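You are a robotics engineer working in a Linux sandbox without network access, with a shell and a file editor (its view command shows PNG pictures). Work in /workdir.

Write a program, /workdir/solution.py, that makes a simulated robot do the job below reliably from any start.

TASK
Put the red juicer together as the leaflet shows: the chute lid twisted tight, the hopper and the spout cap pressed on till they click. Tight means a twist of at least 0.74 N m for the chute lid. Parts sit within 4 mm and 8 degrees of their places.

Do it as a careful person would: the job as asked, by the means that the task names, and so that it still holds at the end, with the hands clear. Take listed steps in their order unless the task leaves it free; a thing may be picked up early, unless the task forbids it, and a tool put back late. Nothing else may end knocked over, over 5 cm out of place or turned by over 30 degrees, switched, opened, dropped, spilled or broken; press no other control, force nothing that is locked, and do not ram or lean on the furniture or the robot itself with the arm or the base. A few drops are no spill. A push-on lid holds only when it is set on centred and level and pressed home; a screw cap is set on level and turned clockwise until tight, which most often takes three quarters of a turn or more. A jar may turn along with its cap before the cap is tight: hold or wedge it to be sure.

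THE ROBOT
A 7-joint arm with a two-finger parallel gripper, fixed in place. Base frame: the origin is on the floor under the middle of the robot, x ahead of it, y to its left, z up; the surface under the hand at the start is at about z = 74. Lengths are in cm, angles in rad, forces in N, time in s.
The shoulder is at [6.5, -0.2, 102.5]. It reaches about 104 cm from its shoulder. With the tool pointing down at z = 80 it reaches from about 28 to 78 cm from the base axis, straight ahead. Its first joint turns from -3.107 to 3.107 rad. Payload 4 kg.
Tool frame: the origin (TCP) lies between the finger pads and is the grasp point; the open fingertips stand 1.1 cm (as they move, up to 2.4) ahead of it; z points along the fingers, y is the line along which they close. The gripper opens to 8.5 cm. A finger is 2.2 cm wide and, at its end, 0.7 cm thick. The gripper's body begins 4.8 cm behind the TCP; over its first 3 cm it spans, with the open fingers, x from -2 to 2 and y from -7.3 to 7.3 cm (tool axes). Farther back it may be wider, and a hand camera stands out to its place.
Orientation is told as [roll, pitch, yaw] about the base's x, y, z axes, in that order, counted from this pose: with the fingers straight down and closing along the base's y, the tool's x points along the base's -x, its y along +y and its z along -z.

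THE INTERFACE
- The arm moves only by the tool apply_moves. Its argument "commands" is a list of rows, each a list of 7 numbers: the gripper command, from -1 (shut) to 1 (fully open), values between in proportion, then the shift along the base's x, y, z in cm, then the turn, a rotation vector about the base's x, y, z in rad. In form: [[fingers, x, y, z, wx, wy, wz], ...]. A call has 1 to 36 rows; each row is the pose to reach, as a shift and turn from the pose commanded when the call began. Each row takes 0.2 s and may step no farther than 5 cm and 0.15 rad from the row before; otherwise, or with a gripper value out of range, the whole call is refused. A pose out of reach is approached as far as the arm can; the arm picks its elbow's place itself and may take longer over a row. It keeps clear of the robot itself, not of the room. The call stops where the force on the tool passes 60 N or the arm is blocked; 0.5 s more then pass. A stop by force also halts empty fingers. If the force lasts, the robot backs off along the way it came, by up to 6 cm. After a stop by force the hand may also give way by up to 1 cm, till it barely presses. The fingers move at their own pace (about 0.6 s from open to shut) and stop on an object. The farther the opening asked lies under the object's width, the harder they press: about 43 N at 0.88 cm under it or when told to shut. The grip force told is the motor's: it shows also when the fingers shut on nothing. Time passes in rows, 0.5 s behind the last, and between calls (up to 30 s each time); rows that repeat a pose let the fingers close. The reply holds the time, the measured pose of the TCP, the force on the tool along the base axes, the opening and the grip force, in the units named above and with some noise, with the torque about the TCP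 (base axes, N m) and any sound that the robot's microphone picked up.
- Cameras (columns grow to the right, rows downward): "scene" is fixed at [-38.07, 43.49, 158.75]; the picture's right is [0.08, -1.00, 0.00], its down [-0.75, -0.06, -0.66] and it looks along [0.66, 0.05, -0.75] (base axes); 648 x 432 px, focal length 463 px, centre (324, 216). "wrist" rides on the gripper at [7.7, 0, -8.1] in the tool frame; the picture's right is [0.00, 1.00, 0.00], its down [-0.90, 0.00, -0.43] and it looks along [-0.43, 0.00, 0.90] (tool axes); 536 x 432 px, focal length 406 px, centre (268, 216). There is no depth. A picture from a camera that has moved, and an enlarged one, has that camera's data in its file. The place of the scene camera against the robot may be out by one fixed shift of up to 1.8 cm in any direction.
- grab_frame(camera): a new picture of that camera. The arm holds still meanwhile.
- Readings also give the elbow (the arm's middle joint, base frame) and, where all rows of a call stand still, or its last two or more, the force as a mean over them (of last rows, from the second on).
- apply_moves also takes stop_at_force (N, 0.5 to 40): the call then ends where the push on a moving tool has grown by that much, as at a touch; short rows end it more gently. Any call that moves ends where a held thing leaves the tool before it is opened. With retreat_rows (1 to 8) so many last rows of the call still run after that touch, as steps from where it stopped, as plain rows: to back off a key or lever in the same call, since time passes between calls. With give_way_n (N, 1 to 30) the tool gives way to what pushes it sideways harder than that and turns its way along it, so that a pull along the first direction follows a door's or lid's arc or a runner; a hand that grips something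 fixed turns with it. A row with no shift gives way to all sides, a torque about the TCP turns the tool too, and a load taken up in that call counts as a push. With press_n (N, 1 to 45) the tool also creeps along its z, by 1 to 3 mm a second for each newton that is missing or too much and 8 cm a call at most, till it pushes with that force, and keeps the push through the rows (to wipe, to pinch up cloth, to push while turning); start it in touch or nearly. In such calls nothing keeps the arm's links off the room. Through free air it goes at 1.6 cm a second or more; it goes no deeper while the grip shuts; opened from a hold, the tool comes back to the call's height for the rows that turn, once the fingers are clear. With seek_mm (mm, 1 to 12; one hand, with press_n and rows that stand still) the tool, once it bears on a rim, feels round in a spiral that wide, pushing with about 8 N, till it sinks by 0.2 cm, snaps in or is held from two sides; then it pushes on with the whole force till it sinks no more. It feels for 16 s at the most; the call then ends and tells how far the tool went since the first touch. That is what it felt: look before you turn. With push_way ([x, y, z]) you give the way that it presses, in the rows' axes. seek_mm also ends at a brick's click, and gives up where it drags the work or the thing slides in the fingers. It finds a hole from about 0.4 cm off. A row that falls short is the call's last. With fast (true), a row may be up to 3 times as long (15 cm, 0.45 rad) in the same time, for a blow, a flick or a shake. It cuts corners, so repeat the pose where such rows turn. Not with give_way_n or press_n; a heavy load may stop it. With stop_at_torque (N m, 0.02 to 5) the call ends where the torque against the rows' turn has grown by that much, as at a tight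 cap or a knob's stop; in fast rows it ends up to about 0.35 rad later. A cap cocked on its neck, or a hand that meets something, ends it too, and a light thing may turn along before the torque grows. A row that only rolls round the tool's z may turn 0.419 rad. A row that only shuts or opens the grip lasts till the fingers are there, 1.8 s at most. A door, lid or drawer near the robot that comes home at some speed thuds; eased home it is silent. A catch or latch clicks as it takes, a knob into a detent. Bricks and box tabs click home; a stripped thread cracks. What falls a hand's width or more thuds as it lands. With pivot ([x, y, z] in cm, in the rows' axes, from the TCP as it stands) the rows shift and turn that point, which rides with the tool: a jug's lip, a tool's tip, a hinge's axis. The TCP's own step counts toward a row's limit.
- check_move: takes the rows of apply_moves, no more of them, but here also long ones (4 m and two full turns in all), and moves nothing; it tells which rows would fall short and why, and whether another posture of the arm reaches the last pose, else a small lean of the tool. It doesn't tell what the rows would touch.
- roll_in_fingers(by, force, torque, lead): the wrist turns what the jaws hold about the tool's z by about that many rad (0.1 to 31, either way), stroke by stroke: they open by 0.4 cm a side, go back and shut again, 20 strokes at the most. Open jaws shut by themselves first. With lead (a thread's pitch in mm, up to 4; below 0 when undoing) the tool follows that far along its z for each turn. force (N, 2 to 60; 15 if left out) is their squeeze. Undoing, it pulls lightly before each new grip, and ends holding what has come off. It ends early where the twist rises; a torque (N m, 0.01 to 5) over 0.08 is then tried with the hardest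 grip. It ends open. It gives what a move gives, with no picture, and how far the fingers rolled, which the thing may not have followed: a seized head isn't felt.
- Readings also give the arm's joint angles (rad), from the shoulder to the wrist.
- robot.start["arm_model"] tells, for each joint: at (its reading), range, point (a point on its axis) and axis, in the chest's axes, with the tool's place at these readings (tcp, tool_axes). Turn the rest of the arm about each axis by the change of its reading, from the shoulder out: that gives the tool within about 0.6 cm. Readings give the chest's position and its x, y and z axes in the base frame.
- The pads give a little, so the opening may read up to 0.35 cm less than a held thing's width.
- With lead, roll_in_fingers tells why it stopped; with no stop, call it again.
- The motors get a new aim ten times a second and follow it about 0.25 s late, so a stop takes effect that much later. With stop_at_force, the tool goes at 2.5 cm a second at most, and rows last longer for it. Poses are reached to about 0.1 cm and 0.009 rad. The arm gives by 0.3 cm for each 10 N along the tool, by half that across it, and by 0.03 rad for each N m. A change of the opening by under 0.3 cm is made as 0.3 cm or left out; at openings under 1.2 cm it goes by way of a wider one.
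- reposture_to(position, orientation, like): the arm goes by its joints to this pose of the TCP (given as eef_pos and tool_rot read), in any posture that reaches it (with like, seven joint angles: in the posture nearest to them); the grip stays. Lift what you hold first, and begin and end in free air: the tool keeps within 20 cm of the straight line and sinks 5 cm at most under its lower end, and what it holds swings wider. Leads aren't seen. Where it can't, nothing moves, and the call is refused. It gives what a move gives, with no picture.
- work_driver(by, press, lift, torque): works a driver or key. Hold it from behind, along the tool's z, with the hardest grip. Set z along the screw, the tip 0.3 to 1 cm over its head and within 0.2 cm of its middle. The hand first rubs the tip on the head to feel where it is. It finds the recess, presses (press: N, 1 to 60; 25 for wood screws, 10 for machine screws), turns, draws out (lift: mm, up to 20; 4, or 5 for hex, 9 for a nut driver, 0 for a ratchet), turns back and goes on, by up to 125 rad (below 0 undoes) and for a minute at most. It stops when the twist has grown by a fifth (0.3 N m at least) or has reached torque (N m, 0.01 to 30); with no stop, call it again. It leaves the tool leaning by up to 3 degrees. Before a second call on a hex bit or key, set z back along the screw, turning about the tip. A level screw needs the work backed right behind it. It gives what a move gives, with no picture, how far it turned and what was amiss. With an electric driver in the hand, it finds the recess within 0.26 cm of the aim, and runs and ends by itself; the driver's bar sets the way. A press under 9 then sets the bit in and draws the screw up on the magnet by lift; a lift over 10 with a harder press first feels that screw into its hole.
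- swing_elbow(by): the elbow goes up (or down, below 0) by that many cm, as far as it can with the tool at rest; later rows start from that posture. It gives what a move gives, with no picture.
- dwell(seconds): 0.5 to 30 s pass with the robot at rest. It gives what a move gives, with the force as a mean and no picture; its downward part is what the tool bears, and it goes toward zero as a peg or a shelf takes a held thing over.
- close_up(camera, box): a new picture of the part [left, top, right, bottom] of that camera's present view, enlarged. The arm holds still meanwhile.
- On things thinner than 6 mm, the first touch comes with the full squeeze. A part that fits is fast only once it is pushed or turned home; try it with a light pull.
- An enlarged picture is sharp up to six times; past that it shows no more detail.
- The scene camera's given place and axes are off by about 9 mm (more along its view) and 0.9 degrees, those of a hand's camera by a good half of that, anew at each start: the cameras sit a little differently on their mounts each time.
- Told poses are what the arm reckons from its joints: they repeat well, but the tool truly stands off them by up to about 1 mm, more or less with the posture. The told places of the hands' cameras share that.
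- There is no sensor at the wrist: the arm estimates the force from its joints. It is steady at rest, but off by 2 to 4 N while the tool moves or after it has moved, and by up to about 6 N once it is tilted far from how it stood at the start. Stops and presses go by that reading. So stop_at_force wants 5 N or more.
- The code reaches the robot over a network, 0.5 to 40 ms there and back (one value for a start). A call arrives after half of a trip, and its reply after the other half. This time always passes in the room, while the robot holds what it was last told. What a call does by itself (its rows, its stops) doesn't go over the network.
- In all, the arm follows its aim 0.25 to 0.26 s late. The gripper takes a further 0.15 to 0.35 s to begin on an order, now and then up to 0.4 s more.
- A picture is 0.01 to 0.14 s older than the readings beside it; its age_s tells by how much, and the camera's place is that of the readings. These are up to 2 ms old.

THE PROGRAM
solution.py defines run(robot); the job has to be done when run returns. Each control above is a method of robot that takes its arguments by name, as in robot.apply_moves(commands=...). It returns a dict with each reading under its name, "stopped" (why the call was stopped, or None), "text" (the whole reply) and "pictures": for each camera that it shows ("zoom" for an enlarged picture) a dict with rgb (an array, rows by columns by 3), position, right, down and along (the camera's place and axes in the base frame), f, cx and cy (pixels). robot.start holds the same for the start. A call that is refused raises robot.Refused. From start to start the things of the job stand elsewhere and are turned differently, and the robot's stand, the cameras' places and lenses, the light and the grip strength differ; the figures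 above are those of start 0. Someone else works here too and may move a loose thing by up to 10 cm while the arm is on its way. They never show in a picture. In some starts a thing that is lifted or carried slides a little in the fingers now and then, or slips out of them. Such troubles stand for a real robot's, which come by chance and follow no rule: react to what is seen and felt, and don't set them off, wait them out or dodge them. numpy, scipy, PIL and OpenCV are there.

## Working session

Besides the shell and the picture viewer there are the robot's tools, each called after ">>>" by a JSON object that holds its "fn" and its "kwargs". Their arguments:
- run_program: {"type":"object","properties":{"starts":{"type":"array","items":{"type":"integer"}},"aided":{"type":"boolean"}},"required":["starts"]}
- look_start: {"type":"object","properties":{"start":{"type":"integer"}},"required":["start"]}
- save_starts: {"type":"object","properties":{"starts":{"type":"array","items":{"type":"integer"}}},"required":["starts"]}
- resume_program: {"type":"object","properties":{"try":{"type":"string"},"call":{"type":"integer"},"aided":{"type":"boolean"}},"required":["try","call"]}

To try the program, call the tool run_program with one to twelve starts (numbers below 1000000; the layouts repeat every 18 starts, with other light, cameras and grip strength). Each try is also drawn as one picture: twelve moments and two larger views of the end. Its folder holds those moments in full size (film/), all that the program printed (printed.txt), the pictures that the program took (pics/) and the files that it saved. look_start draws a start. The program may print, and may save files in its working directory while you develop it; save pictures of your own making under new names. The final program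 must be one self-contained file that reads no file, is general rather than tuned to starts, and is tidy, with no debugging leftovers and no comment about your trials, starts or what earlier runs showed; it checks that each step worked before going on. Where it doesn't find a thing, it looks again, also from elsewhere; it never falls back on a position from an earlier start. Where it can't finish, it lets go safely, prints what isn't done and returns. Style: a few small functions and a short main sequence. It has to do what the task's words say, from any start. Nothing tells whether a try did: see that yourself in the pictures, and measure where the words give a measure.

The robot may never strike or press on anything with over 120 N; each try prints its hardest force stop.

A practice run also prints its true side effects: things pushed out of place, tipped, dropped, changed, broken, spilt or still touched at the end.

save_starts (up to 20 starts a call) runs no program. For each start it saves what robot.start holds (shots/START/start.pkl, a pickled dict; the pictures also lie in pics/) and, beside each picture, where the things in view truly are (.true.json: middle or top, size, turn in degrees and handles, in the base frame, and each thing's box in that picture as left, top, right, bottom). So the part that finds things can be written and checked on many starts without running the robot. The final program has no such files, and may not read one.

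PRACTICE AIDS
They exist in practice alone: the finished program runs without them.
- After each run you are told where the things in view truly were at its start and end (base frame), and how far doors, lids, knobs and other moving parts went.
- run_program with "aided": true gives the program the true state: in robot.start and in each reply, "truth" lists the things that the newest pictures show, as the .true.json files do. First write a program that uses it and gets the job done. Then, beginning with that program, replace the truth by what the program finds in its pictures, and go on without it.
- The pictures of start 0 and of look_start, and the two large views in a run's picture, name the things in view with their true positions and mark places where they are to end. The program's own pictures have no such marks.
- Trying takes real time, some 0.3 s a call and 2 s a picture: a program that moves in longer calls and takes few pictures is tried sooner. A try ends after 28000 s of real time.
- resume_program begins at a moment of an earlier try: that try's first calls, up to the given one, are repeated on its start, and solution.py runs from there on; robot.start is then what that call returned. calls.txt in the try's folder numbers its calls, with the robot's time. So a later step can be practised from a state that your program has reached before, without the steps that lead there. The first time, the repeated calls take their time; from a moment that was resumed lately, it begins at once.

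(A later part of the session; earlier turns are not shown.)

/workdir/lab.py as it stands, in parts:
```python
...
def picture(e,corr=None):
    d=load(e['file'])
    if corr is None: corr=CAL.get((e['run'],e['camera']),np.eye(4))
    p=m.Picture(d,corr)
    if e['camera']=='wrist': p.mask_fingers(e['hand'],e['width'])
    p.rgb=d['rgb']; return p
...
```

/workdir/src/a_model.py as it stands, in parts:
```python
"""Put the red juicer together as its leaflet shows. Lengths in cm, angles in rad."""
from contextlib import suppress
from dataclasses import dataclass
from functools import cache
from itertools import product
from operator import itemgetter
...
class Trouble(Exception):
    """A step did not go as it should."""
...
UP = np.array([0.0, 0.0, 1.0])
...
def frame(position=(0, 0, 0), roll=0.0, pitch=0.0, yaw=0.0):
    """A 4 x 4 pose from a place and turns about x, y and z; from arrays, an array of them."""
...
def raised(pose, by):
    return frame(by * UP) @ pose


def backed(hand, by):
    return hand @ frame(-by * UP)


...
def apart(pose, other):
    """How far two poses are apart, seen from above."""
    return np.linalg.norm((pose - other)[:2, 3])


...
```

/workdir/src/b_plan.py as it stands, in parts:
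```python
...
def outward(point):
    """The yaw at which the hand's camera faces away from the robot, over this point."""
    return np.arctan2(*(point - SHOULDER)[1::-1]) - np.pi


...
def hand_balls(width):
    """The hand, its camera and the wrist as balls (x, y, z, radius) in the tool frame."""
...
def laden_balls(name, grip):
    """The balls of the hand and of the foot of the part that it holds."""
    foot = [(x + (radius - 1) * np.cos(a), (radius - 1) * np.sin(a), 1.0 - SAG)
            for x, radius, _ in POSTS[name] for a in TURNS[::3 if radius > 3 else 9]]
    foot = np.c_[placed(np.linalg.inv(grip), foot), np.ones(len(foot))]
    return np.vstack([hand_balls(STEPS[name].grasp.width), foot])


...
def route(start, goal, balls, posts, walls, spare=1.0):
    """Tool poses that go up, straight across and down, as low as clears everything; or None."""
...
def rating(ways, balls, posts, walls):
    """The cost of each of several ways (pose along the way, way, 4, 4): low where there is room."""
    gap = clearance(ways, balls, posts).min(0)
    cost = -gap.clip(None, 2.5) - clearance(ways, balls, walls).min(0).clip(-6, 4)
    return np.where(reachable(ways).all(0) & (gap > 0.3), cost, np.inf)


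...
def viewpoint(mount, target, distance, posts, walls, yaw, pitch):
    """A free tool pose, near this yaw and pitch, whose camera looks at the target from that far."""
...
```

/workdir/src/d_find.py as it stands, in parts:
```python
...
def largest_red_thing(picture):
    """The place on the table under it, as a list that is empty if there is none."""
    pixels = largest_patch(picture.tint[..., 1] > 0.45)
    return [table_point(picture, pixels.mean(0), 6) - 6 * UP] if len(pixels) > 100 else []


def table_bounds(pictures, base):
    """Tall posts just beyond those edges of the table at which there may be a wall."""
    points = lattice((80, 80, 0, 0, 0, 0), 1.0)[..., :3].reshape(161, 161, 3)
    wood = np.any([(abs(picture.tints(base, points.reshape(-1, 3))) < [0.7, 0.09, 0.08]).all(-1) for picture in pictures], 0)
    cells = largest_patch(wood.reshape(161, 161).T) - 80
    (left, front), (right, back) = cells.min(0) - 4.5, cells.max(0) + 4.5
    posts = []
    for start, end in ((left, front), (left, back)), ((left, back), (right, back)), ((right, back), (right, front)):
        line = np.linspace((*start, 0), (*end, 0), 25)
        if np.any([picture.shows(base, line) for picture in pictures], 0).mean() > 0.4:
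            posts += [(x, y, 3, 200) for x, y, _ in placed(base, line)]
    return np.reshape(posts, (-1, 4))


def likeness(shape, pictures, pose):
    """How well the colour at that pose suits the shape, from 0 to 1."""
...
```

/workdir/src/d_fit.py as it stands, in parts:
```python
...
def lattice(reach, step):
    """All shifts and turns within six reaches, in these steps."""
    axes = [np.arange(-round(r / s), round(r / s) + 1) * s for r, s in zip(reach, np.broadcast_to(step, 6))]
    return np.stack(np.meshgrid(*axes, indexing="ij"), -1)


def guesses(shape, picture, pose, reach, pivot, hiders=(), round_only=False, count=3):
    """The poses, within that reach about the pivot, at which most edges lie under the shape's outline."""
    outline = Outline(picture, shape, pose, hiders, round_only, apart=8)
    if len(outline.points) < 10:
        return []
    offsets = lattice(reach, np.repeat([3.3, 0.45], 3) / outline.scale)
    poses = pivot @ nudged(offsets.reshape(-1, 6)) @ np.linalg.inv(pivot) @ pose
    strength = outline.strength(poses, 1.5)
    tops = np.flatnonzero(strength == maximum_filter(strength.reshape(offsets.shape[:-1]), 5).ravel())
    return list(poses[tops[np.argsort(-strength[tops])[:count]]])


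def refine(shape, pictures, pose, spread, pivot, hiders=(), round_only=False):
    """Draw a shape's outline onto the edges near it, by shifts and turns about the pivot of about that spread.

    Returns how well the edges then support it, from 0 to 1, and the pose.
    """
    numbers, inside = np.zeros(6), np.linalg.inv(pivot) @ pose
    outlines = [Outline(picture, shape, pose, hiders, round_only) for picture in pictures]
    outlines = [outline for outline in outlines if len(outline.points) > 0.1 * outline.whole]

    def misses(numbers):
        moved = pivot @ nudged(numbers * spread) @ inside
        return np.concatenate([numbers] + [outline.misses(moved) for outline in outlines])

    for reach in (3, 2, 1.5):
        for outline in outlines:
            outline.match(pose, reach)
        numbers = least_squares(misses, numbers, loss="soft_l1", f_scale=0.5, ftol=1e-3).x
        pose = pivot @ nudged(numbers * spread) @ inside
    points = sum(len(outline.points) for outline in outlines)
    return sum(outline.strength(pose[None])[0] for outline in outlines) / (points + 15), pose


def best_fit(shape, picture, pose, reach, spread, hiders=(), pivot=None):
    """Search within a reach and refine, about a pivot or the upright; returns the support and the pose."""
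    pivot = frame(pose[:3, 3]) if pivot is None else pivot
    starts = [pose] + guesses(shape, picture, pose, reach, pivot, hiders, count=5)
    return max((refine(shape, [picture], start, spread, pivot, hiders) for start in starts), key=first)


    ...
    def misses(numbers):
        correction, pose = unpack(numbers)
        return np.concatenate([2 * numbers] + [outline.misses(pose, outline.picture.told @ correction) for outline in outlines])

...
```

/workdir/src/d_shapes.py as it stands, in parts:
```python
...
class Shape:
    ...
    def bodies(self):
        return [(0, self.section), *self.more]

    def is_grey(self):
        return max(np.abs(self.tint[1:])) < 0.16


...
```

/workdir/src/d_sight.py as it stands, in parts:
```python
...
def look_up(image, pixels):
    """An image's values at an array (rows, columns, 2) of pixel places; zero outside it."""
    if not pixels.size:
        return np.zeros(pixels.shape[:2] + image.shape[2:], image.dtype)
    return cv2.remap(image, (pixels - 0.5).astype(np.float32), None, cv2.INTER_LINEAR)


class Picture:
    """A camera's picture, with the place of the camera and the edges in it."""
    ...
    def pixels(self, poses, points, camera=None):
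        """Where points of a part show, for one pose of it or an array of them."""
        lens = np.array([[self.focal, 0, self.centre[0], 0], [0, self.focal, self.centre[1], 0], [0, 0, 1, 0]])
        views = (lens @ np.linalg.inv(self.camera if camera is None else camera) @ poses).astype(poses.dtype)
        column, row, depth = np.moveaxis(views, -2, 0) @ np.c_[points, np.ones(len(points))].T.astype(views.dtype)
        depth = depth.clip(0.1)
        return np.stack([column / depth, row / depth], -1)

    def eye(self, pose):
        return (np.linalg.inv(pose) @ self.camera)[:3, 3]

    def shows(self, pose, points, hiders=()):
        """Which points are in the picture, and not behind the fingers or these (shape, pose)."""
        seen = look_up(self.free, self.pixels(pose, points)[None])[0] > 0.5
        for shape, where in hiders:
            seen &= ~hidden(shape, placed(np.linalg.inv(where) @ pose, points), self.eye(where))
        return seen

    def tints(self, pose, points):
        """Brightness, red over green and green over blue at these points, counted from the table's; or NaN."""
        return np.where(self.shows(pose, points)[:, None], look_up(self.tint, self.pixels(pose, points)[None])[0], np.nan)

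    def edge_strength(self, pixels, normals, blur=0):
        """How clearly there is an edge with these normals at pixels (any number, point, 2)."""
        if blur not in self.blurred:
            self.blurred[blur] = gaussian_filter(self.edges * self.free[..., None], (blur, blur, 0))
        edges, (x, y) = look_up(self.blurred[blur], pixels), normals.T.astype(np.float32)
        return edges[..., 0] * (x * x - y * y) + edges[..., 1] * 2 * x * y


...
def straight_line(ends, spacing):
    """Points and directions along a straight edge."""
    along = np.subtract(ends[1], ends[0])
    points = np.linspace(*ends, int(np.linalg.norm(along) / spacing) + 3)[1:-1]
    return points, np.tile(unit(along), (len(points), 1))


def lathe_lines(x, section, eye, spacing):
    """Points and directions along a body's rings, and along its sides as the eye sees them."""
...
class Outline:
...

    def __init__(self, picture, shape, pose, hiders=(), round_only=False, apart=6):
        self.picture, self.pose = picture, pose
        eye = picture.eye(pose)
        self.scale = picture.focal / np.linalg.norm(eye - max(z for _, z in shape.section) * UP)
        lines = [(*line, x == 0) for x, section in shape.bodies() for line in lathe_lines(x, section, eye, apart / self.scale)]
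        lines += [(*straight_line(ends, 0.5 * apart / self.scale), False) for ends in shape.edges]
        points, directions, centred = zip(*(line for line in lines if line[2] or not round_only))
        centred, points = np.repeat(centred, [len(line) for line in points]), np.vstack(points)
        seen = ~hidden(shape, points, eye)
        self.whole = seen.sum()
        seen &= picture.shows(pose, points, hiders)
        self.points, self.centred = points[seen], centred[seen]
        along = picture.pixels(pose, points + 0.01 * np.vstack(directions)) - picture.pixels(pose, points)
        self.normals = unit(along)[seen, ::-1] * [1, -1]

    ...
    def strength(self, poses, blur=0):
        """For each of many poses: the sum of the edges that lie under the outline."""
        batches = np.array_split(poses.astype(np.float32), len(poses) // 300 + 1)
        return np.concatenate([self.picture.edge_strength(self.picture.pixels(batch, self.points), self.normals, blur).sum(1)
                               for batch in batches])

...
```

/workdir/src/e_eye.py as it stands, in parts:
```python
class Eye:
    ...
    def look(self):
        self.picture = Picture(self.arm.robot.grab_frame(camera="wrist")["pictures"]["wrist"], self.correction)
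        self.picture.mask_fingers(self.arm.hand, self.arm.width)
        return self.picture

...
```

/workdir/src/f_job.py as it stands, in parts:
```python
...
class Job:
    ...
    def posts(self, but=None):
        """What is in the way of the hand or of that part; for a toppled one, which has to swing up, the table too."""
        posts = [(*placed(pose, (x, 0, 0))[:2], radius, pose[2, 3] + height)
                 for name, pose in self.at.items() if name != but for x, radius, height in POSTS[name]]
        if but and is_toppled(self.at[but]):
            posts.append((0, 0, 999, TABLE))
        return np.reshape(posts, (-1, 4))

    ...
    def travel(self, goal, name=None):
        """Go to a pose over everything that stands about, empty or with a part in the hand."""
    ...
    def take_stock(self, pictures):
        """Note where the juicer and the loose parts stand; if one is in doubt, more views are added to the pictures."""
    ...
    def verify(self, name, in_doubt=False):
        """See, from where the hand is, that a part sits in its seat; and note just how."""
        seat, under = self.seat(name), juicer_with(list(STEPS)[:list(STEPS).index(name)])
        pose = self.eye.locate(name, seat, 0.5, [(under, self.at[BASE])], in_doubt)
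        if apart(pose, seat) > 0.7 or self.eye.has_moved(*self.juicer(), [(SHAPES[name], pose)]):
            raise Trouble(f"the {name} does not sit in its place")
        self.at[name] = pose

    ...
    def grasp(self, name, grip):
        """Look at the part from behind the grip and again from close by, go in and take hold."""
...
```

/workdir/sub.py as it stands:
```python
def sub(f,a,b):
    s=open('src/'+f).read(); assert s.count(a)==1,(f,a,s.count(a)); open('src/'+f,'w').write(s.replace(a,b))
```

```bash
cd /workdir && sed -n 780,1170p solution.py
```

```text
        red = np.nan_to_num([picture.tints(middle, marks)[:, 1].reshape(len(fine), -1) for picture in pictures])
        ratings += list(edges + 0.2 * red.sum((0, 2)) / max(len(shape.marks), 1))
        poses += list(middle @ fine)
    pose = poses[np.argmax(ratings)]
    return refine(shape, pictures, pose, (0.3, 0.3, 0, 0, 0, 0.03), pose)


def find_juicer(fitted, pictures, last_seen=()):
    """The pose of the base with these parts on it, or None."""
    shape = juicer_with(fitted)
    fits = [turned(shape, pictures, pose) for _, pose in sorted(candidates(shape, pictures), key=first)[-2:]]
    fits += [refine(shape, pictures, pose, (0.3, 0.3, 0, 0, 0, 0.03), pose) for pose in last_seen]
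    support, pose = max(fits, key=first, default=(0, None))
    return pose if support > 0.27 else None


def find_parts(names, pictures, juicer):
    """Ratings and poses of loose parts round the juicer (shape, pose): the surest first, and no two in one place."""
    finds = [(rating, name, pose) for name in names for rating, pose in candidates(SHAPES[name], pictures, [juicer])]
    found, taken = {}, [(juicer[1] @ frame(place_on_base(name)), POSTS[name][0][1])
                        for name in (BASE, "juice beaker", "pulp beaker") if name not in names]
    for rating, name, pose in sorted(finds, key=first, reverse=True):
        radius = POSTS[name][0][1]
        if rating > 0.24 and name not in found and all(apart(pose, other) > radius + size - 1.5 for other, size in taken):
            found[name] = rating, pose if STEPS[name].turns == 36 else turned(SHAPES[name], pictures, pose)[1]
            taken.append((pose, radius))
    return found


def find_toppled(name, pictures, others):
    """The pose of a part that lies on its side."""
    shape, finds = SHAPES[name], []
    if name in TOPPLED:
        tipped = frame(pitch=TOPPLED[name])
        for stance in frame(yaw=TURNS) @ raised(tipped, -min(placed(tipped, (r, 0, z))[2] for r, z in shape.section)):
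            finds += candidates(shape, pictures, others, stance)
    for rating, pose in sorted(finds, key=first, reverse=True):
        if rating > 0.24 and all(apart(pose @ frame(5 * UP), where) > other.section[0][0] + 2 for other, where in others):
            return pose
    raise Trouble(f"the {name} is nowhere to be seen")


class Eye:
    """The wrist camera, and what it tells of things whose place is nearly known."""

    def __init__(self, arm):
        self.arm, self.correction = arm, np.eye(4)
        self.mount = np.linalg.inv(arm.hand) @ told_camera(arm.robot.start["pictures"]["wrist"])

    def look(self):
        self.picture = Picture(self.arm.robot.grab_frame(camera="wrist")["pictures"]["wrist"], self.correction)
        self.picture.mask_fingers(self.arm.hand, self.arm.width)
        return self.picture

    def locate(self, name, pose, reach, hiders, in_doubt=False):
        """Where a part stands, within that reach of a pose. In doubt its colour has to agree, too."""
        shape, turn = SHAPES[name], 0.06 * (name == BOWL or is_toppled(pose))
        support, fit = best_fit(shape, self.look(), pose, (reach, reach, 0, 0, 0, turn), (0.3, 0.3, 0.05, 0, 0, turn), hiders)
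        if support < 0.3 or in_doubt and support * likeness(shape, [self.picture], fit) < (0.34 if shape.is_grey() else 0.15):
            raise Trouble(f"the {name} is not where it should be")
        return raised(fit, pose[2, 3] - fit[2, 3])

    def grip(self, name, grip):
        """How a part now sits in the fingers."""
        hand, turn = self.arm.hand, 0.15 * (name == BOWL)
        pose, spread = hand @ np.linalg.inv(grip), (0.2, 0.1, 0.3, 0.01, 0.03, 0.4 * turn)
        support, fit = best_fit(SHAPES[name], self.look(), pose, (0.3, 0.2, 0.5, 0, 0.03, turn), spread, pivot=hand)
        slid = best_fit(SHAPES[name], self.picture, fit, (0.6, 0.15, 2.3, 0, 0.09, 0), spread, pivot=hand)
        if slid[0] > support + 0.05:
            support, fit = slid
        if support < 0.3:
            raise Trouble(f"the {name} does not sit right in the fingers")
        return np.linalg.inv(fit) @ hand if turn or np.linalg.norm((fit - pose)[:3, 3]) > 0.42 else grip

    def has_moved(self, shape, pose, hiders, by=0.45):
        """Whether the last picture has a shape's place well in view, and does not show it there."""
        outline = Outline(self.picture, shape, pose, hiders)
        if len(outline.points) < 30 + 0.12 * outline.whole:
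            return False
        support, fit = best_fit(shape, self.picture, pose, (0.2, 0.2, 0, 0, 0, 0), (0.2, 0.2, 0.03, 0, 0, 0.01), hiders)
        return support < 0.125 or apart(fit, pose) > by


# ---------------------------------------------------------------- the job

CLOSE_VIEWS = ((-10, 30), (10, 30), (0, 24, 2, 0), (0, 21, 0, 0.1), (0, 24, -2, 0))  # beside it, distance, turn, pitch
ROUND_THE_BASE = ((31, 0), (31, 22), (0, 20), (-31, 20), (-31, 0), (0, 0))
IN_BETWEEN = ((-18, -8), (-40, 8), (-16, 12), (16, 32), (33, 10), (16, -6))


class Job:
    """Knows where everything stands and does the steps of the leaflet."""

    def __init__(self, robot):
        self.arm = Arm(robot)
        self.eye = Eye(self.arm)
        self.at, self.fitted, self.walls = {}, [], np.zeros((0, 4))
        self.grip = None

    def posts(self, but=None):
        """What is in the way of the hand or of that part; for a toppled one, which has to swing up, the table too."""
        posts = [(*placed(pose, (x, 0, 0))[:2], radius, pose[2, 3] + height)
                 for name, pose in self.at.items() if name != but for x, radius, height in POSTS[name]]
        if but and is_toppled(self.at[but]):
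            posts.append((0, 0, 999, TABLE))
        return np.reshape(posts, (-1, 4))

    def juicer(self):
        return juicer_with(self.fitted), self.at[BASE]

    def things(self, *but):
        """The shapes and poses of the juicer so far and of the loose parts, by name."""
        loose = {name: (SHAPES[name], pose) for name, pose in self.at.items() if name not in self.fitted}
        return {name: thing for name, thing in (loose | {BASE: self.juicer()}).items() if name not in but}

    def seat(self, name):
        return self.at[STEPS[name].parent] @ frame(STEPS[name].place)

    def travel(self, goal, name=None):
        """Go to a pose over everything that stands about, empty or with a part in the hand."""
        balls = laden_balls(name, self.grip) if name else hand_balls(self.arm.opening)
        scene = self.arm.hand, goal, balls, self.posts(name), self.walls
        path = route(*scene) or route(*scene, spare=0.0)
        if path is None:
            raise Trouble("there is no free way")
        self.arm.go(path)
        self.arm.raise_elbow()
        self.arm.settle(goal)

    # Looking about.

    def aim_camera(self, target, distance, turn=0.0, pitch=0.445):
        self.arm.opening = 8.5
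        self.travel(viewpoint(self.eye.mount, target, distance, self.posts(), self.walls, outward(target) + turn, pitch))

    def view(self, *where):
        self.aim_camera(*where)
        return self.eye.look()

    def views_round(self, spots):
        pictures = []
        for x, y in spots:
            with suppress(Trouble):
                pictures.append(self.view(placed(self.at[BASE], (x, y, 0)), 46))
        return pictures

    def find_base(self):
        """Look down at the largest red thing in the scene camera's picture; failing that, all along the table."""
        spots = [np.array([55 * np.cos(bearing), 55 * np.sin(bearing), TABLE]) for bearing in (0.8, 0.3, 1.3, -0.2)]
        spots = largest_red_thing(Picture(self.arm.robot.grab_frame(camera="scene")["pictures"]["scene"], np.eye(4))) + spots
        self.arm.unfold(spots[0])
        for spot in spots:
            base = find_juicer([], [self.view(spot, 46)])
            if base is not None:
                return base
        raise Trouble("the motor base is nowhere to be seen")

    def get_bearings(self):
        """Find the base, learn from views of it how the camera truly sits on the wrist, and find the parts."""
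        for _ in range(3):
            self.at[BASE] = base = self.find_base()
            pictures = [self.view(placed(base, (x, 0, 13)), *how) for x, *how in CLOSE_VIEWS]
            overview = self.views_round(ROUND_THE_BASE)
            support, correction = calibrate(pictures + overview, base)
            if support > 0.25:
                self.eye.correction = correction
                self.walls = table_bounds(overview, base)
                return self.take_stock(pictures + overview)
        raise Trouble("the views of the motor base do not agree")

    def take_stock(self, pictures):
        """Note where the juicer and the loose parts stand; if one is in doubt, more views are added to the pictures."""
        loose = [name for name in STEPS if name not in self.fitted]
        for more in ((), IN_BETWEEN):
            pictures += self.views_round(more)
            base = find_juicer(self.fitted, pictures, [self.at[BASE]])
            if base is not None:
                self.at |= {name: base @ np.linalg.inv(self.at[BASE]) @ self.at[name] for name in [BASE] + self.fitted}
                found = find_parts(loose, pictures, self.juicer())
                self.at |= {name: pose for name, (_, pose) in found.items()}
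                if len(found) == len(loose) and min(map(first, found.values())) > 0.33:
                    return
        if base is None:
            raise Trouble("the motor base is nowhere to be seen")

    def check_neighbours(self, name):
        """See in the last picture that the things round a part are still where they were."""
        for other, thing in self.things(name).items():
            if self.eye.has_moved(*thing, self.things(other).values(), by=1.0):
                if other != BASE:
                    del self.at[other]
                raise Trouble(f"the {other} has moved")

    def hover_over(self, name):
        self.aim_camera(self.seat(name)[:3, 3] + POSTS[name][0][2] * UP, 22, 0, 0.2)

    def verify(self, name, in_doubt=False):
        """See, from where the hand is, that a part sits in its seat; and note just how."""
        seat, under = self.seat(name), juicer_with(list(STEPS)[:list(STEPS).index(name)])
        pose = self.eye.locate(name, seat, 0.5, [(under, self.at[BASE])], in_doubt)
        if apart(pose, seat) > 0.7 or self.eye.has_moved(*self.juicer(), [(SHAPES[name], pose)]):
            raise Trouble(f"the {name} does not sit in its place")
        self.at[name] = pose

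    # Taking and setting down.

    def plan(self, name):
        """Choose the grip, the turn of the part in its seat, and the height from which it goes straight down."""
        seat, posts, grasp = self.seat(name), self.posts(name), STEPS[name].grasp
        around = np.hypot(*(posts[:, :2] - seat[:2, 3]).T) < 0.6
        rise = posts[around, 3].max() + 1.6 + SAG - seat[2, 3]
        options = grip_options(name, self.at[name], seat, rise, posts, posts[~around], self.walls)
        for spare, (grip, turned) in product((1.0, 0.3), options):
            take, put = self.at[name] @ grip, turned @ grip
            if (route(self.arm.hand, backed(take, 9), hand_balls(grasp.width + grasp.play), self.posts(), self.walls, spare)
                    and route(raised(take, 2), raised(put, rise), laden_balls(name, grip), posts, self.walls, spare)):
                return grip, turned, rise
        raise Trouble(f"there is no way to take the {name}")

    def grasp(self, name, grip):
        """Look at the part from behind the grip and again from close by, go in and take hold."""
        arm, grasp, others = self.arm, STEPS[name].grasp, self.things(name).values()
        arm.opening = min(grasp.width + grasp.play, 8.5)
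        self.travel(backed(self.at[name] @ grip, 9))
        self.at[name] = self.eye.locate(name, self.at[name], 1.2, others)
        self.check_neighbours(name)
        near = backed(self.at[name] @ grip, grasp.depth + 0.8)
        arm.go([near], step=2.5)
        arm.settle(near)
        if apart(self.eye.locate(name, self.at[name], 0.3, others), self.at[name]) > 0.4:
            raise Trouble(f"the {name} has moved")
        if arm.follow([self.at[name] @ grip], step=0.5, stop_at_force=8):
            raise Trouble(f"the fingers met something at the {name}")
        arm.fingers(grasp.squeeze)
        if abs(arm.width - grasp.width) > 0.3:
            raise Trouble(f"the fingers missed the {name}")
        self.grip, arm.held = grip, arm.width

    def lower(self, name, goal):
        """Set the part into its seat; where it lands on an edge, feel round for the way in."""
        arm, drop, height = self.arm, STEPS[name].drop, self.arm.hand[2, 3] - goal[2, 3]
        shifts = [(0, 0, 0)] * 2 + [(r * np.cos(a), r * np.sin(a), 0) for r in (0.15, 0.3) for a in TURNS[::6]]
        for shift, force in zip(shifts, [5.5] + [9] * len(shifts)):
            aim = frame(shift) @ goal
            arm.settle(raised(aim, height))
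            if not arm.follow([raised(aim, drop or 0.6)], step=0.4, stop_at_force=force) and not drop:
                arm.follow([raised(aim, -0.8)], step=0.12, stop_at_force=force)
            if arm.hand[2, 3] - goal[2, 3] < drop + STEPS[name].proud + 0.5:
                return
            height = min(height, arm.hand[2, 3] - goal[2, 3] + 1.0)
            arm.go([raised(aim, height)], step=0.5)
        raise Trouble(f"the {name} does not go into its seat")

    def release(self, name):
        arm, grasp = self.arm, STEPS[name].grasp
        arm.held = 0.0
        arm.fingers(grasp.width + min(grasp.play, 1.2))
        clear = raised(arm.hand, grasp.depth + 0.5)
        arm.go([clear, backed(clear, 7)], step=1.5)

    def set_in(self, name):
        """Take one part from the table and put it into its place."""
        grip, seat, rise = self.plan(name)
        self.grasp(name, grip)
        self.arm.go([raised(self.arm.hand, 2)], step=1.0)
        self.grip = self.eye.grip(name, self.grip)
        self.travel(raised(seat @ self.grip, rise), name)
        self.grip = self.eye.grip(name, self.grip)
        if self.eye.has_moved(*self.juicer(), [(SHAPES[name], self.arm.hand @ np.linalg.inv(self.grip))]):
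            raise Trouble("the motor base has moved")
        if name == "spout cap":
            self.press_cap(seat @ self.grip)
        else:
            self.lower(name, seat @ self.grip)
        self.at[name] = seat
        self.release(name)
        if name == BOWL:
            self.hover_over(name)
        self.verify(name)

    # Making fast.

    def press_cap(self, goal):
        """Press the cap home, leaning toward the bowl's middle so that the light bowl does not tip."""
        arm, inward = self.arm, self.at[BOWL][:3, 0]
        arm.go([raised(goal, 1.6)])
        arm.settle(raised(goal, 1.6))
        arm.go([raised(goal, 0.3)], step=0.2)
        rest, start = arm.force, arm.hand[:3, 3]
        for push in np.r_[np.zeros(4), np.arange(1, 19, 0.8)]:
            load, moved = arm.force - rest, arm.hand[:3, 3] - start
            lacking = min(5 + 0.6 * push, 12) + load @ inward
            lean = np.clip(0.05 * lacking, -0.05, 0.15)
            sink = np.clip(0.05 * (push - load[2]), 0, 0.12) * (lacking < 3)
            arm.send([np.r_[lean * inward - sink * UP, 0, 0, 0]] * 2)
            if arm.clicked:
                return
            if moved[2] < -0.8 or moved @ inward > 0.9:
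                break
        raise Trouble("the spout cap did not click")

    def twist_lid(self):
        """Take the chute from straight above and turn it clockwise till the lid is at its stop."""
        arm, name = self.arm, "chute lid"
        for _ in range(3):
            lid = self.at[name]
            self.grasp(name, grip_pose(STEPS[name].grasp, outward(lid[:3, 3]) + 1.2 - heading(lid)))
            arm.held = 0.0
            turn, firm, peak = 0.0, 0.0, 0.0
            while turn < 2.7 and firm < 1.0 and peak < 1.05:
                step = 0.05 if peak > 0.4 else 0.14
                arm.send([[0, 0, -0.15 * step * (peak < 0.6), 0, 0, -step]])
                turn, firm, peak = turn + step, firm + step * (peak > 0.55), max(peak, arm.twist)
            arm.send([[0, 0, 0, 0, 0, share * (0.07 + 0.03 * arm.twist)] for share in (0.5, 1)])
            self.release(name)
            if peak > 0.8:
                return self.verify(name)
        raise Trouble("the chute lid did not get tight")

    def press_hopper(self):
        """Press the hopper home with both fingertips on the ledge round its hole."""
        arm, place = self.arm, self.at["feed hopper"][:3, 3]
        ledge = frame(place) @ grip_pose(Grasp(1.8, 0, 4.7, 0), outward(place))
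        arm.opening = 4.7
        self.travel(raised(ledge, 6))
        arm.follow([raised(ledge, -1)], step=0.3, stop_at_force=6)
        for force in (15, 27, 35):
            if not arm.clicked:
                arm.send([np.zeros(6)] * 8, press_n=force, push_way=[0, 0, -1])
        arm.go([raised(ledge, 10)], step=1.5)
        if not arm.clicked:
            raise Trouble("the feed hopper did not click")
        self.verify("feed hopper")

    # A step, with another try after a mishap.

    def let_go(self, name):
        """Put a part that is still held back where it stood, and take the hand clear."""
        arm = self.arm
        if arm.held and not arm.lost_hold():
            home = self.at[name] @ self.grip
            with suppress(Trouble):
                self.travel(raised(home, 2.5), name)
            if not arm.lost_hold():
                arm.follow([raised(arm.hand, home[2, 3] - 0.5 - arm.hand[2, 3])], step=0.3, stop_at_force=6)
        self.release(name)
        if arm.is_contorted():
            arm.unfold(self.at[BASE][:3, 3])

    def find_again(self, name):
        """Look round anew; returns whether the part is in its seat."""
        pictures = self.views_round(ROUND_THE_BASE)
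        self.at.pop(name, None)
        self.take_stock(pictures)
        if name == "spout cap":
            self.hover_over(BOWL)
            self.verify(BOWL)
        if name not in self.at:
            self.hover_over(name)
            with suppress(Trouble):
                self.verify(name, in_doubt=True)
                return name != "spout cap" or self.arm.clicked
            self.at[name] = find_toppled(name, pictures, self.things().values())
        return False

    def fit(self, name):
        self.arm.clicked = False
        for attempt in range(5):
            try:
                if not ((attempt or name not in self.at) and self.find_again(name)):
                    self.set_in(name)
                if name == "chute lid":
                    self.twist_lid()
                if name == "feed hopper":
                    self.press_hopper()
                return self.fitted.append(name)
            except Trouble as trouble:
                print(f"Trying again: {trouble}.")
                self.let_go(name)
        raise Trouble(f"the {name} could not be fitted")


def run(robot):
    job = Job(robot)
    try:
        job.get_bearings()
        for name in STEPS:
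            job.fit(name)
        print("The juicer is put together.")
    except Trouble as trouble:
        print(f"Stopped: {trouble}. Not done: {', '.join(name for name in STEPS if name not in job.fitted)}.")
```

```bash
cd /workdir && cp -r src old/src_ctx7 && cat sub.py && awk 'length>120 {print FILENAME": "FNR": "length": "$0}' src/a_model.py src/d_shapes.py src/b_plan.py src/c_arm.py src/d_sight.py src/d_fit.py src/d_find.py src/e_eye.py src/f_job.py
```

```text
def sub(f,a,b):
    s=open('src/'+f).read(); assert s.count(a)==1,(f,a,s.count(a)); open('src/'+f,'w').write(s.replace(a,b))
src/d_shapes.py: 45: 125:                          [(3.06, 0), (5.0, 3.0), (5.04, 4.4), (4.68, 4.4), (4.7, 3.2), (3.01, 1.6), (2.35, 1.4), (2.85, 0)]),
src/d_shapes.py: 47: 126:                          [(2.22, 0.25), (2.25, 7.0), (2.8, 7.45), (1.5, 8.25), (1.5, 10.85), (1.2, 11.2), (0, 11.2), (0, 0)]),
src/b_plan.py: 36: 133:     margins = [(72.7 - span) / 1.2, (span - 25) / 2, (away - 15) / 2, (bend - 0.2) / 0.15, (2.0 - bend) / 0.08, (2.75 - roll) / 0.15]
src/b_plan.py: 155: 123:             to_put = rating(np.array([put, raised(put, rise + 1), raised(backed(put, 7), 2)]), balls, posts_at_seat, walls)
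src/d_sight.py: 47: 121:             corners = [(x, sign * y, z) for wide, inner, outer, z in ends for x in (wide, -wide) for y in (inner, outer)]
src/d_sight.py: 70: 122:         return np.where(self.shows(pose, points)[:, None], look_up(self.tint, self.pixels(pose, points)[None])[0], np.nan)
src/d_sight.py: 130: 127:         lines = [(*line, x == 0) for x, section in shape.bodies() for line in lathe_lines(x, section, eye, apart / self.scale)]
src/d_sight.py: 142: 125:         self.points, self.normals, self.centred = (each[~self.centred] for each in (self.points, self.normals, self.centred))
src/d_sight.py: 148: 125:         return np.concatenate([self.picture.edge_strength(self.picture.pixels(batch, self.points), self.normals, blur).sum(1)
src/d_fit.py: 70: 128:         return np.concatenate([2 * numbers] + [outline.misses(pose, outline.picture.told @ correction) for outline in outlines])
src/d_find.py: 26: 125:     wood = np.any([(abs(picture.tints(base, points.reshape(-1, 3))) < [0.7, 0.09, 0.08]).all(-1) for picture in pictures], 0)
src/d_find.py: 59: 131:                 support, pose = refine(shape, views, guess, (0.3, 0.3, 0, 0, 0, 0.1), frame(guess[:3, 3]), hiders, round_only=True)
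src/d_find.py: 72: 125:         edges = sum(outline.strength(middle @ fine, 1) for outline in outlines) / (sum(len(o.points) for o in outlines) + 15)
src/d_find.py: 97: 122:         if rating > 0.24 and name not in found and all(apart(pose, other) > radius + size - 1.5 for other, size in taken):
src/d_find.py: 111: 122:         if rating > 0.24 and all(apart(pose @ frame(5 * UP), where) > other.section[0][0] + 2 for other, where in others):
src/e_eye.py: 18: 126:         support, fit = best_fit(shape, self.look(), pose, (reach, reach, 0, 0, 0, turn), (0.3, 0.3, 0.05, 0, 0, turn), hiders)
src/e_eye.py: 19: 126:         if support < 0.3 or in_doubt and support * likeness(shape, [self.picture], fit) < (0.34 if shape.is_grey() else 0.15):
src/f_job.py: 53: 121:         self.travel(viewpoint(self.eye.mount, target, distance, self.posts(), self.walls, outward(target) + turn, pitch))
src/f_job.py: 69: 125:         spots = largest_red_thing(Picture(self.arm.robot.grab_frame(camera="scene")["pictures"]["scene"], np.eye(4))) + spots
src/f_job.py: 134: 124:             if (route(self.arm.hand, backed(take, 9), hand_balls(grasp.width + grasp.play), self.posts(), self.walls, spare)
```

```bash
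cd /workdir && cat > /tmp/tidy.py <<'EOF'
from sub import sub
sub('a_model.py', '"""Put the red juicer together as its leaflet shows. Lengths in cm, angles in rad."""',
'''"""Put the red juicer together as its leaflet shows. Lengths in cm, angles in rad.

The parts are found by fitting their outlines to the wrist camera's pictures. Each is then taken, set in,
made fast and looked at again, in the leaflet's order. After a mishap the robot looks round and tries anew.
"""''')
sub('d_shapes.py', '''                         [(3.06, 0), (5.0, 3.0), (5.04, 4.4), (4.68, 4.4), (4.7, 3.2), (3.01, 1.6), (2.35, 1.4), (2.85, 0)]),''',
'''                         [(3.06, 0), (5.0, 3.0), (5.04, 4.4), (4.68, 4.4),
                          (4.7, 3.2), (3.01, 1.6), (2.35, 1.4), (2.85, 0)]),''')
sub('d_shapes.py', '''                         [(2.22, 0.25), (2.25, 7.0), (2.8, 7.45), (1.5, 8.25), (1.5, 10.85), (1.2, 11.2), (0, 11.2), (0, 0)]),''',
'''                         [(2.22, 0.25), (2.25, 7.0), (2.8, 7.45), (1.5, 8.25),
                          (1.5, 10.85), (1.2, 11.2), (0, 11.2), (0, 0)]),''')
sub('b_plan.py', '''(away - 15) / 2, (bend - 0.2) / 0.15,''', '''(away - 15) / 2,
               (bend - 0.2) / 0.15,''')
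sub('b_plan.py', '''            to_put = rating(np.array([put, raised(put, rise + 1), raised(backed(put, 7), 2)]), balls, posts_at_seat, walls)''',
'''            to_put = rating(np.array([put, raised(put, rise + 1), raised(backed(put, 7), 2)]),
                            balls, posts_at_seat, walls)''')
sub('d_sight.py', '''            corners = [(x, sign * y, z) for wide, inner, outer, z in ends for x in (wide, -wide) for y in (inner, outer)]''',
'''            corners = [(x, sign * y, z) for wide, near, far, z in ends for x in (wide, -wide) for y in (near, far)]''')
sub('d_sight.py', '''        return np.where(self.shows(pose, points)[:, None], look_up(self.tint, self.pixels(pose, points)[None])[0], np.nan)''',
'''        tints = look_up(self.tint, self.pixels(pose, points)[None])[0]
        return np.where(self.shows(pose, points)[:, None], tints, np.nan)''')
sub('d_sight.py', '''round_only=False, apart=6):''', '''round_only=False, gap=6):''')
sub('d_sight.py', '''        lines = [(*line, x == 0) for x, section in shape.bodies() for line in lathe_lines(x, section, eye, apart / self.scale)]
        lines += [(*straight_line(ends, 0.5 * apart / self.scale), False) for ends in shape.edges]''',
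'''        spacing = gap / self.scale
        lines = [(*line, x == 0) for x, section in shape.bodies() for line in lathe_lines(x, section, eye, spacing)]
        lines += [(*straight_line(ends, 0.5 * spacing), False) for ends in shape.edges]''')
sub('d_sight.py', '''        self.points, self.normals, self.centred = (each[~self.centred] for each in (self.points, self.normals, self.centred))''',
'''        kept = ~self.centred
        self.points, self.normals, self.centred = self.points[kept], self.normals[kept], self.centred[kept]''')
sub('d_sight.py', '''        return np.concatenate([self.picture.edge_strength(self.picture.pixels(batch, self.points), self.normals, blur).sum(1)
                               for batch in batches])''',
'''        outlines = (self.picture.pixels(batch, self.points) for batch in batches)
        return np.concatenate([self.picture.edge_strength(pixels, self.normals, blur).sum(1) for pixels in outlines])''')
sub('d_fit.py', 'round_only, apart=8)', 'round_only, gap=8)')
sub('d_fit.py', '''        return np.concatenate([2 * numbers] + [outline.misses(pose, outline.picture.told @ correction) for outline in outlines])''',
'''        return np.concatenate([2 * numbers] + [each.misses(pose, each.picture.told @ correction) for each in outlines])''')
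sub('d_find.py', '''    points = lattice((80, 80, 0, 0, 0, 0), 1.0)[..., :3].reshape(161, 161, 3)
    wood = np.any([(abs(picture.tints(base, points.reshape(-1, 3))) < [0.7, 0.09, 0.08]).all(-1) for picture in pictures], 0)''',
'''    points = lattice((80, 80, 0, 0, 0, 0), 1.0)[..., :3].reshape(-1, 3)
    wood = np.any([(abs(picture.tints(base, points)) < [0.7, 0.09, 0.08]).all(-1) for picture in pictures], 0)''')
sub('d_find.py', '''                support, pose = refine(shape, views, guess, (0.3, 0.3, 0, 0, 0, 0.1), frame(guess[:3, 3]), hiders, round_only=True)''',
'''                support, pose = refine(shape, views, guess, (0.3, 0.3, 0, 0, 0, 0.1), frame(guess[:3, 3]), hiders,
                                       round_only=True)''')
sub('d_find.py', '''        edges = sum(outline.strength(middle @ fine, 1) for outline in outlines) / (sum(len(o.points) for o in outlines) + 15)''',
'''        points = sum(len(outline.points) for outline in outlines)
        edges = sum(outline.strength(middle @ fine, 1) for outline in outlines) / (points + 15)''')
sub('d_find.py', '''        if rating > 0.24 and name not in found and all(apart(pose, other) > radius + size - 1.5 for other, size in taken):''',
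'''        free = all(apart(pose, other) > radius + size - 1.5 for other, size in taken)
        if rating > 0.24 and free and name not in found:''')
sub('d_find.py', '''        if rating > 0.24 and all(apart(pose @ frame(5 * UP), where) > other.section[0][0] + 2 for other, where in others):''',
'''        free = all(apart(pose @ frame(5 * UP), where) > other.section[0][0] + 2 for other, where in others)
        if rating > 0.24 and free:''')
sub('e_eye.py', '''        support, fit = best_fit(shape, self.look(), pose, (reach, reach, 0, 0, 0, turn), (0.3, 0.3, 0.05, 0, 0, turn), hiders)
        if support < 0.3 or in_doubt and support * likeness(shape, [self.picture], fit) < (0.34 if shape.is_grey() else 0.15):''',
'''        spread, needed = (0.3, 0.3, 0.05, 0, 0, turn), 0.34 if shape.is_grey() else 0.15
        support, fit = best_fit(shape, self.look(), pose, (reach, reach, 0, 0, 0, turn), spread, hiders)
        if support < 0.3 or in_doubt and support * likeness(shape, [self.picture], fit) < needed:''')
sub('f_job.py', '''        self.travel(viewpoint(self.eye.mount, target, distance, self.posts(), self.walls, outward(target) + turn, pitch))''',
'''        yaw = outward(target) + turn
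        self.travel(viewpoint(self.eye.mount, target, distance, self.posts(), self.walls, yaw, pitch))''')
sub('f_job.py', '''        spots = largest_red_thing(Picture(self.arm.robot.grab_frame(camera="scene")["pictures"]["scene"], np.eye(4))) + spots''',
'''        scene = Picture(self.arm.robot.grab_frame(camera="scene")["pictures"]["scene"], np.eye(4))
        spots = largest_red_thing(scene) + spots''')
sub('f_job.py', '''        for spare, (grip, turned) in product((1.0, 0.3), options):
            take, put = self.at[name] @ grip, turned @ grip
            if (route(self.arm.hand, backed(take, 9), hand_balls(grasp.width + grasp.play), self.posts(), self.walls, spare)
                    and route(raised(take, 2), raised(put, rise), laden_balls(name, grip), posts, self.walls, spare)):
                return grip, turned, rise''',
'''        empty = hand_balls(grasp.width + grasp.play)
        for spare, (grip, place) in product((1.0, 0.3), options):
            take, put = self.at[name] @ grip, place @ grip
            if (route(self.arm.hand, backed(take, 9), empty, self.posts(), self.walls, spare)
                    and route(raised(take, 2), raised(put, rise), laden_balls(name, grip), posts, self.walls, spare)):
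                return grip, place, rise''')
sub('f_job.py', '''                return self.fitted.append(name)
''', '''                self.fitted.append(name)
                return
''')
sub('f_job.py', '''    def fit(self, name):
        self.arm.clicked = False''', '''    def fit(self, name):
        """Do one step of the leaflet."""
        self.arm.clicked = False''')
sub('f_job.py', '''                return self.verify(name)
        raise Trouble("the chute lid did not get tight")''', '''                self.verify(name)
                return
        raise Trouble("the chute lid did not get tight")''')
sub('f_job.py', '''                return self.take_stock(pictures + overview)
''', '''                self.take_stock(pictures + overview)
                return
''')
EOF
python /tmp/tidy.py 2>&1 || (cd /workdir && PYTHONPATH=/workdir python /tmp/tidy.py); sh build.sh; python -c "import solution"; wc -l solution.py; awk 'length>120 {print FNR": "length}' solution.py; diff <(cat old/src_ctx7/{a_model,d_shapes,b_plan,c_arm,d_sight,d_fit,d_find,e_eye,f_job}.py) solution.py | grep -c '^[<>]'
```

```text
1193 solution.py
87
```

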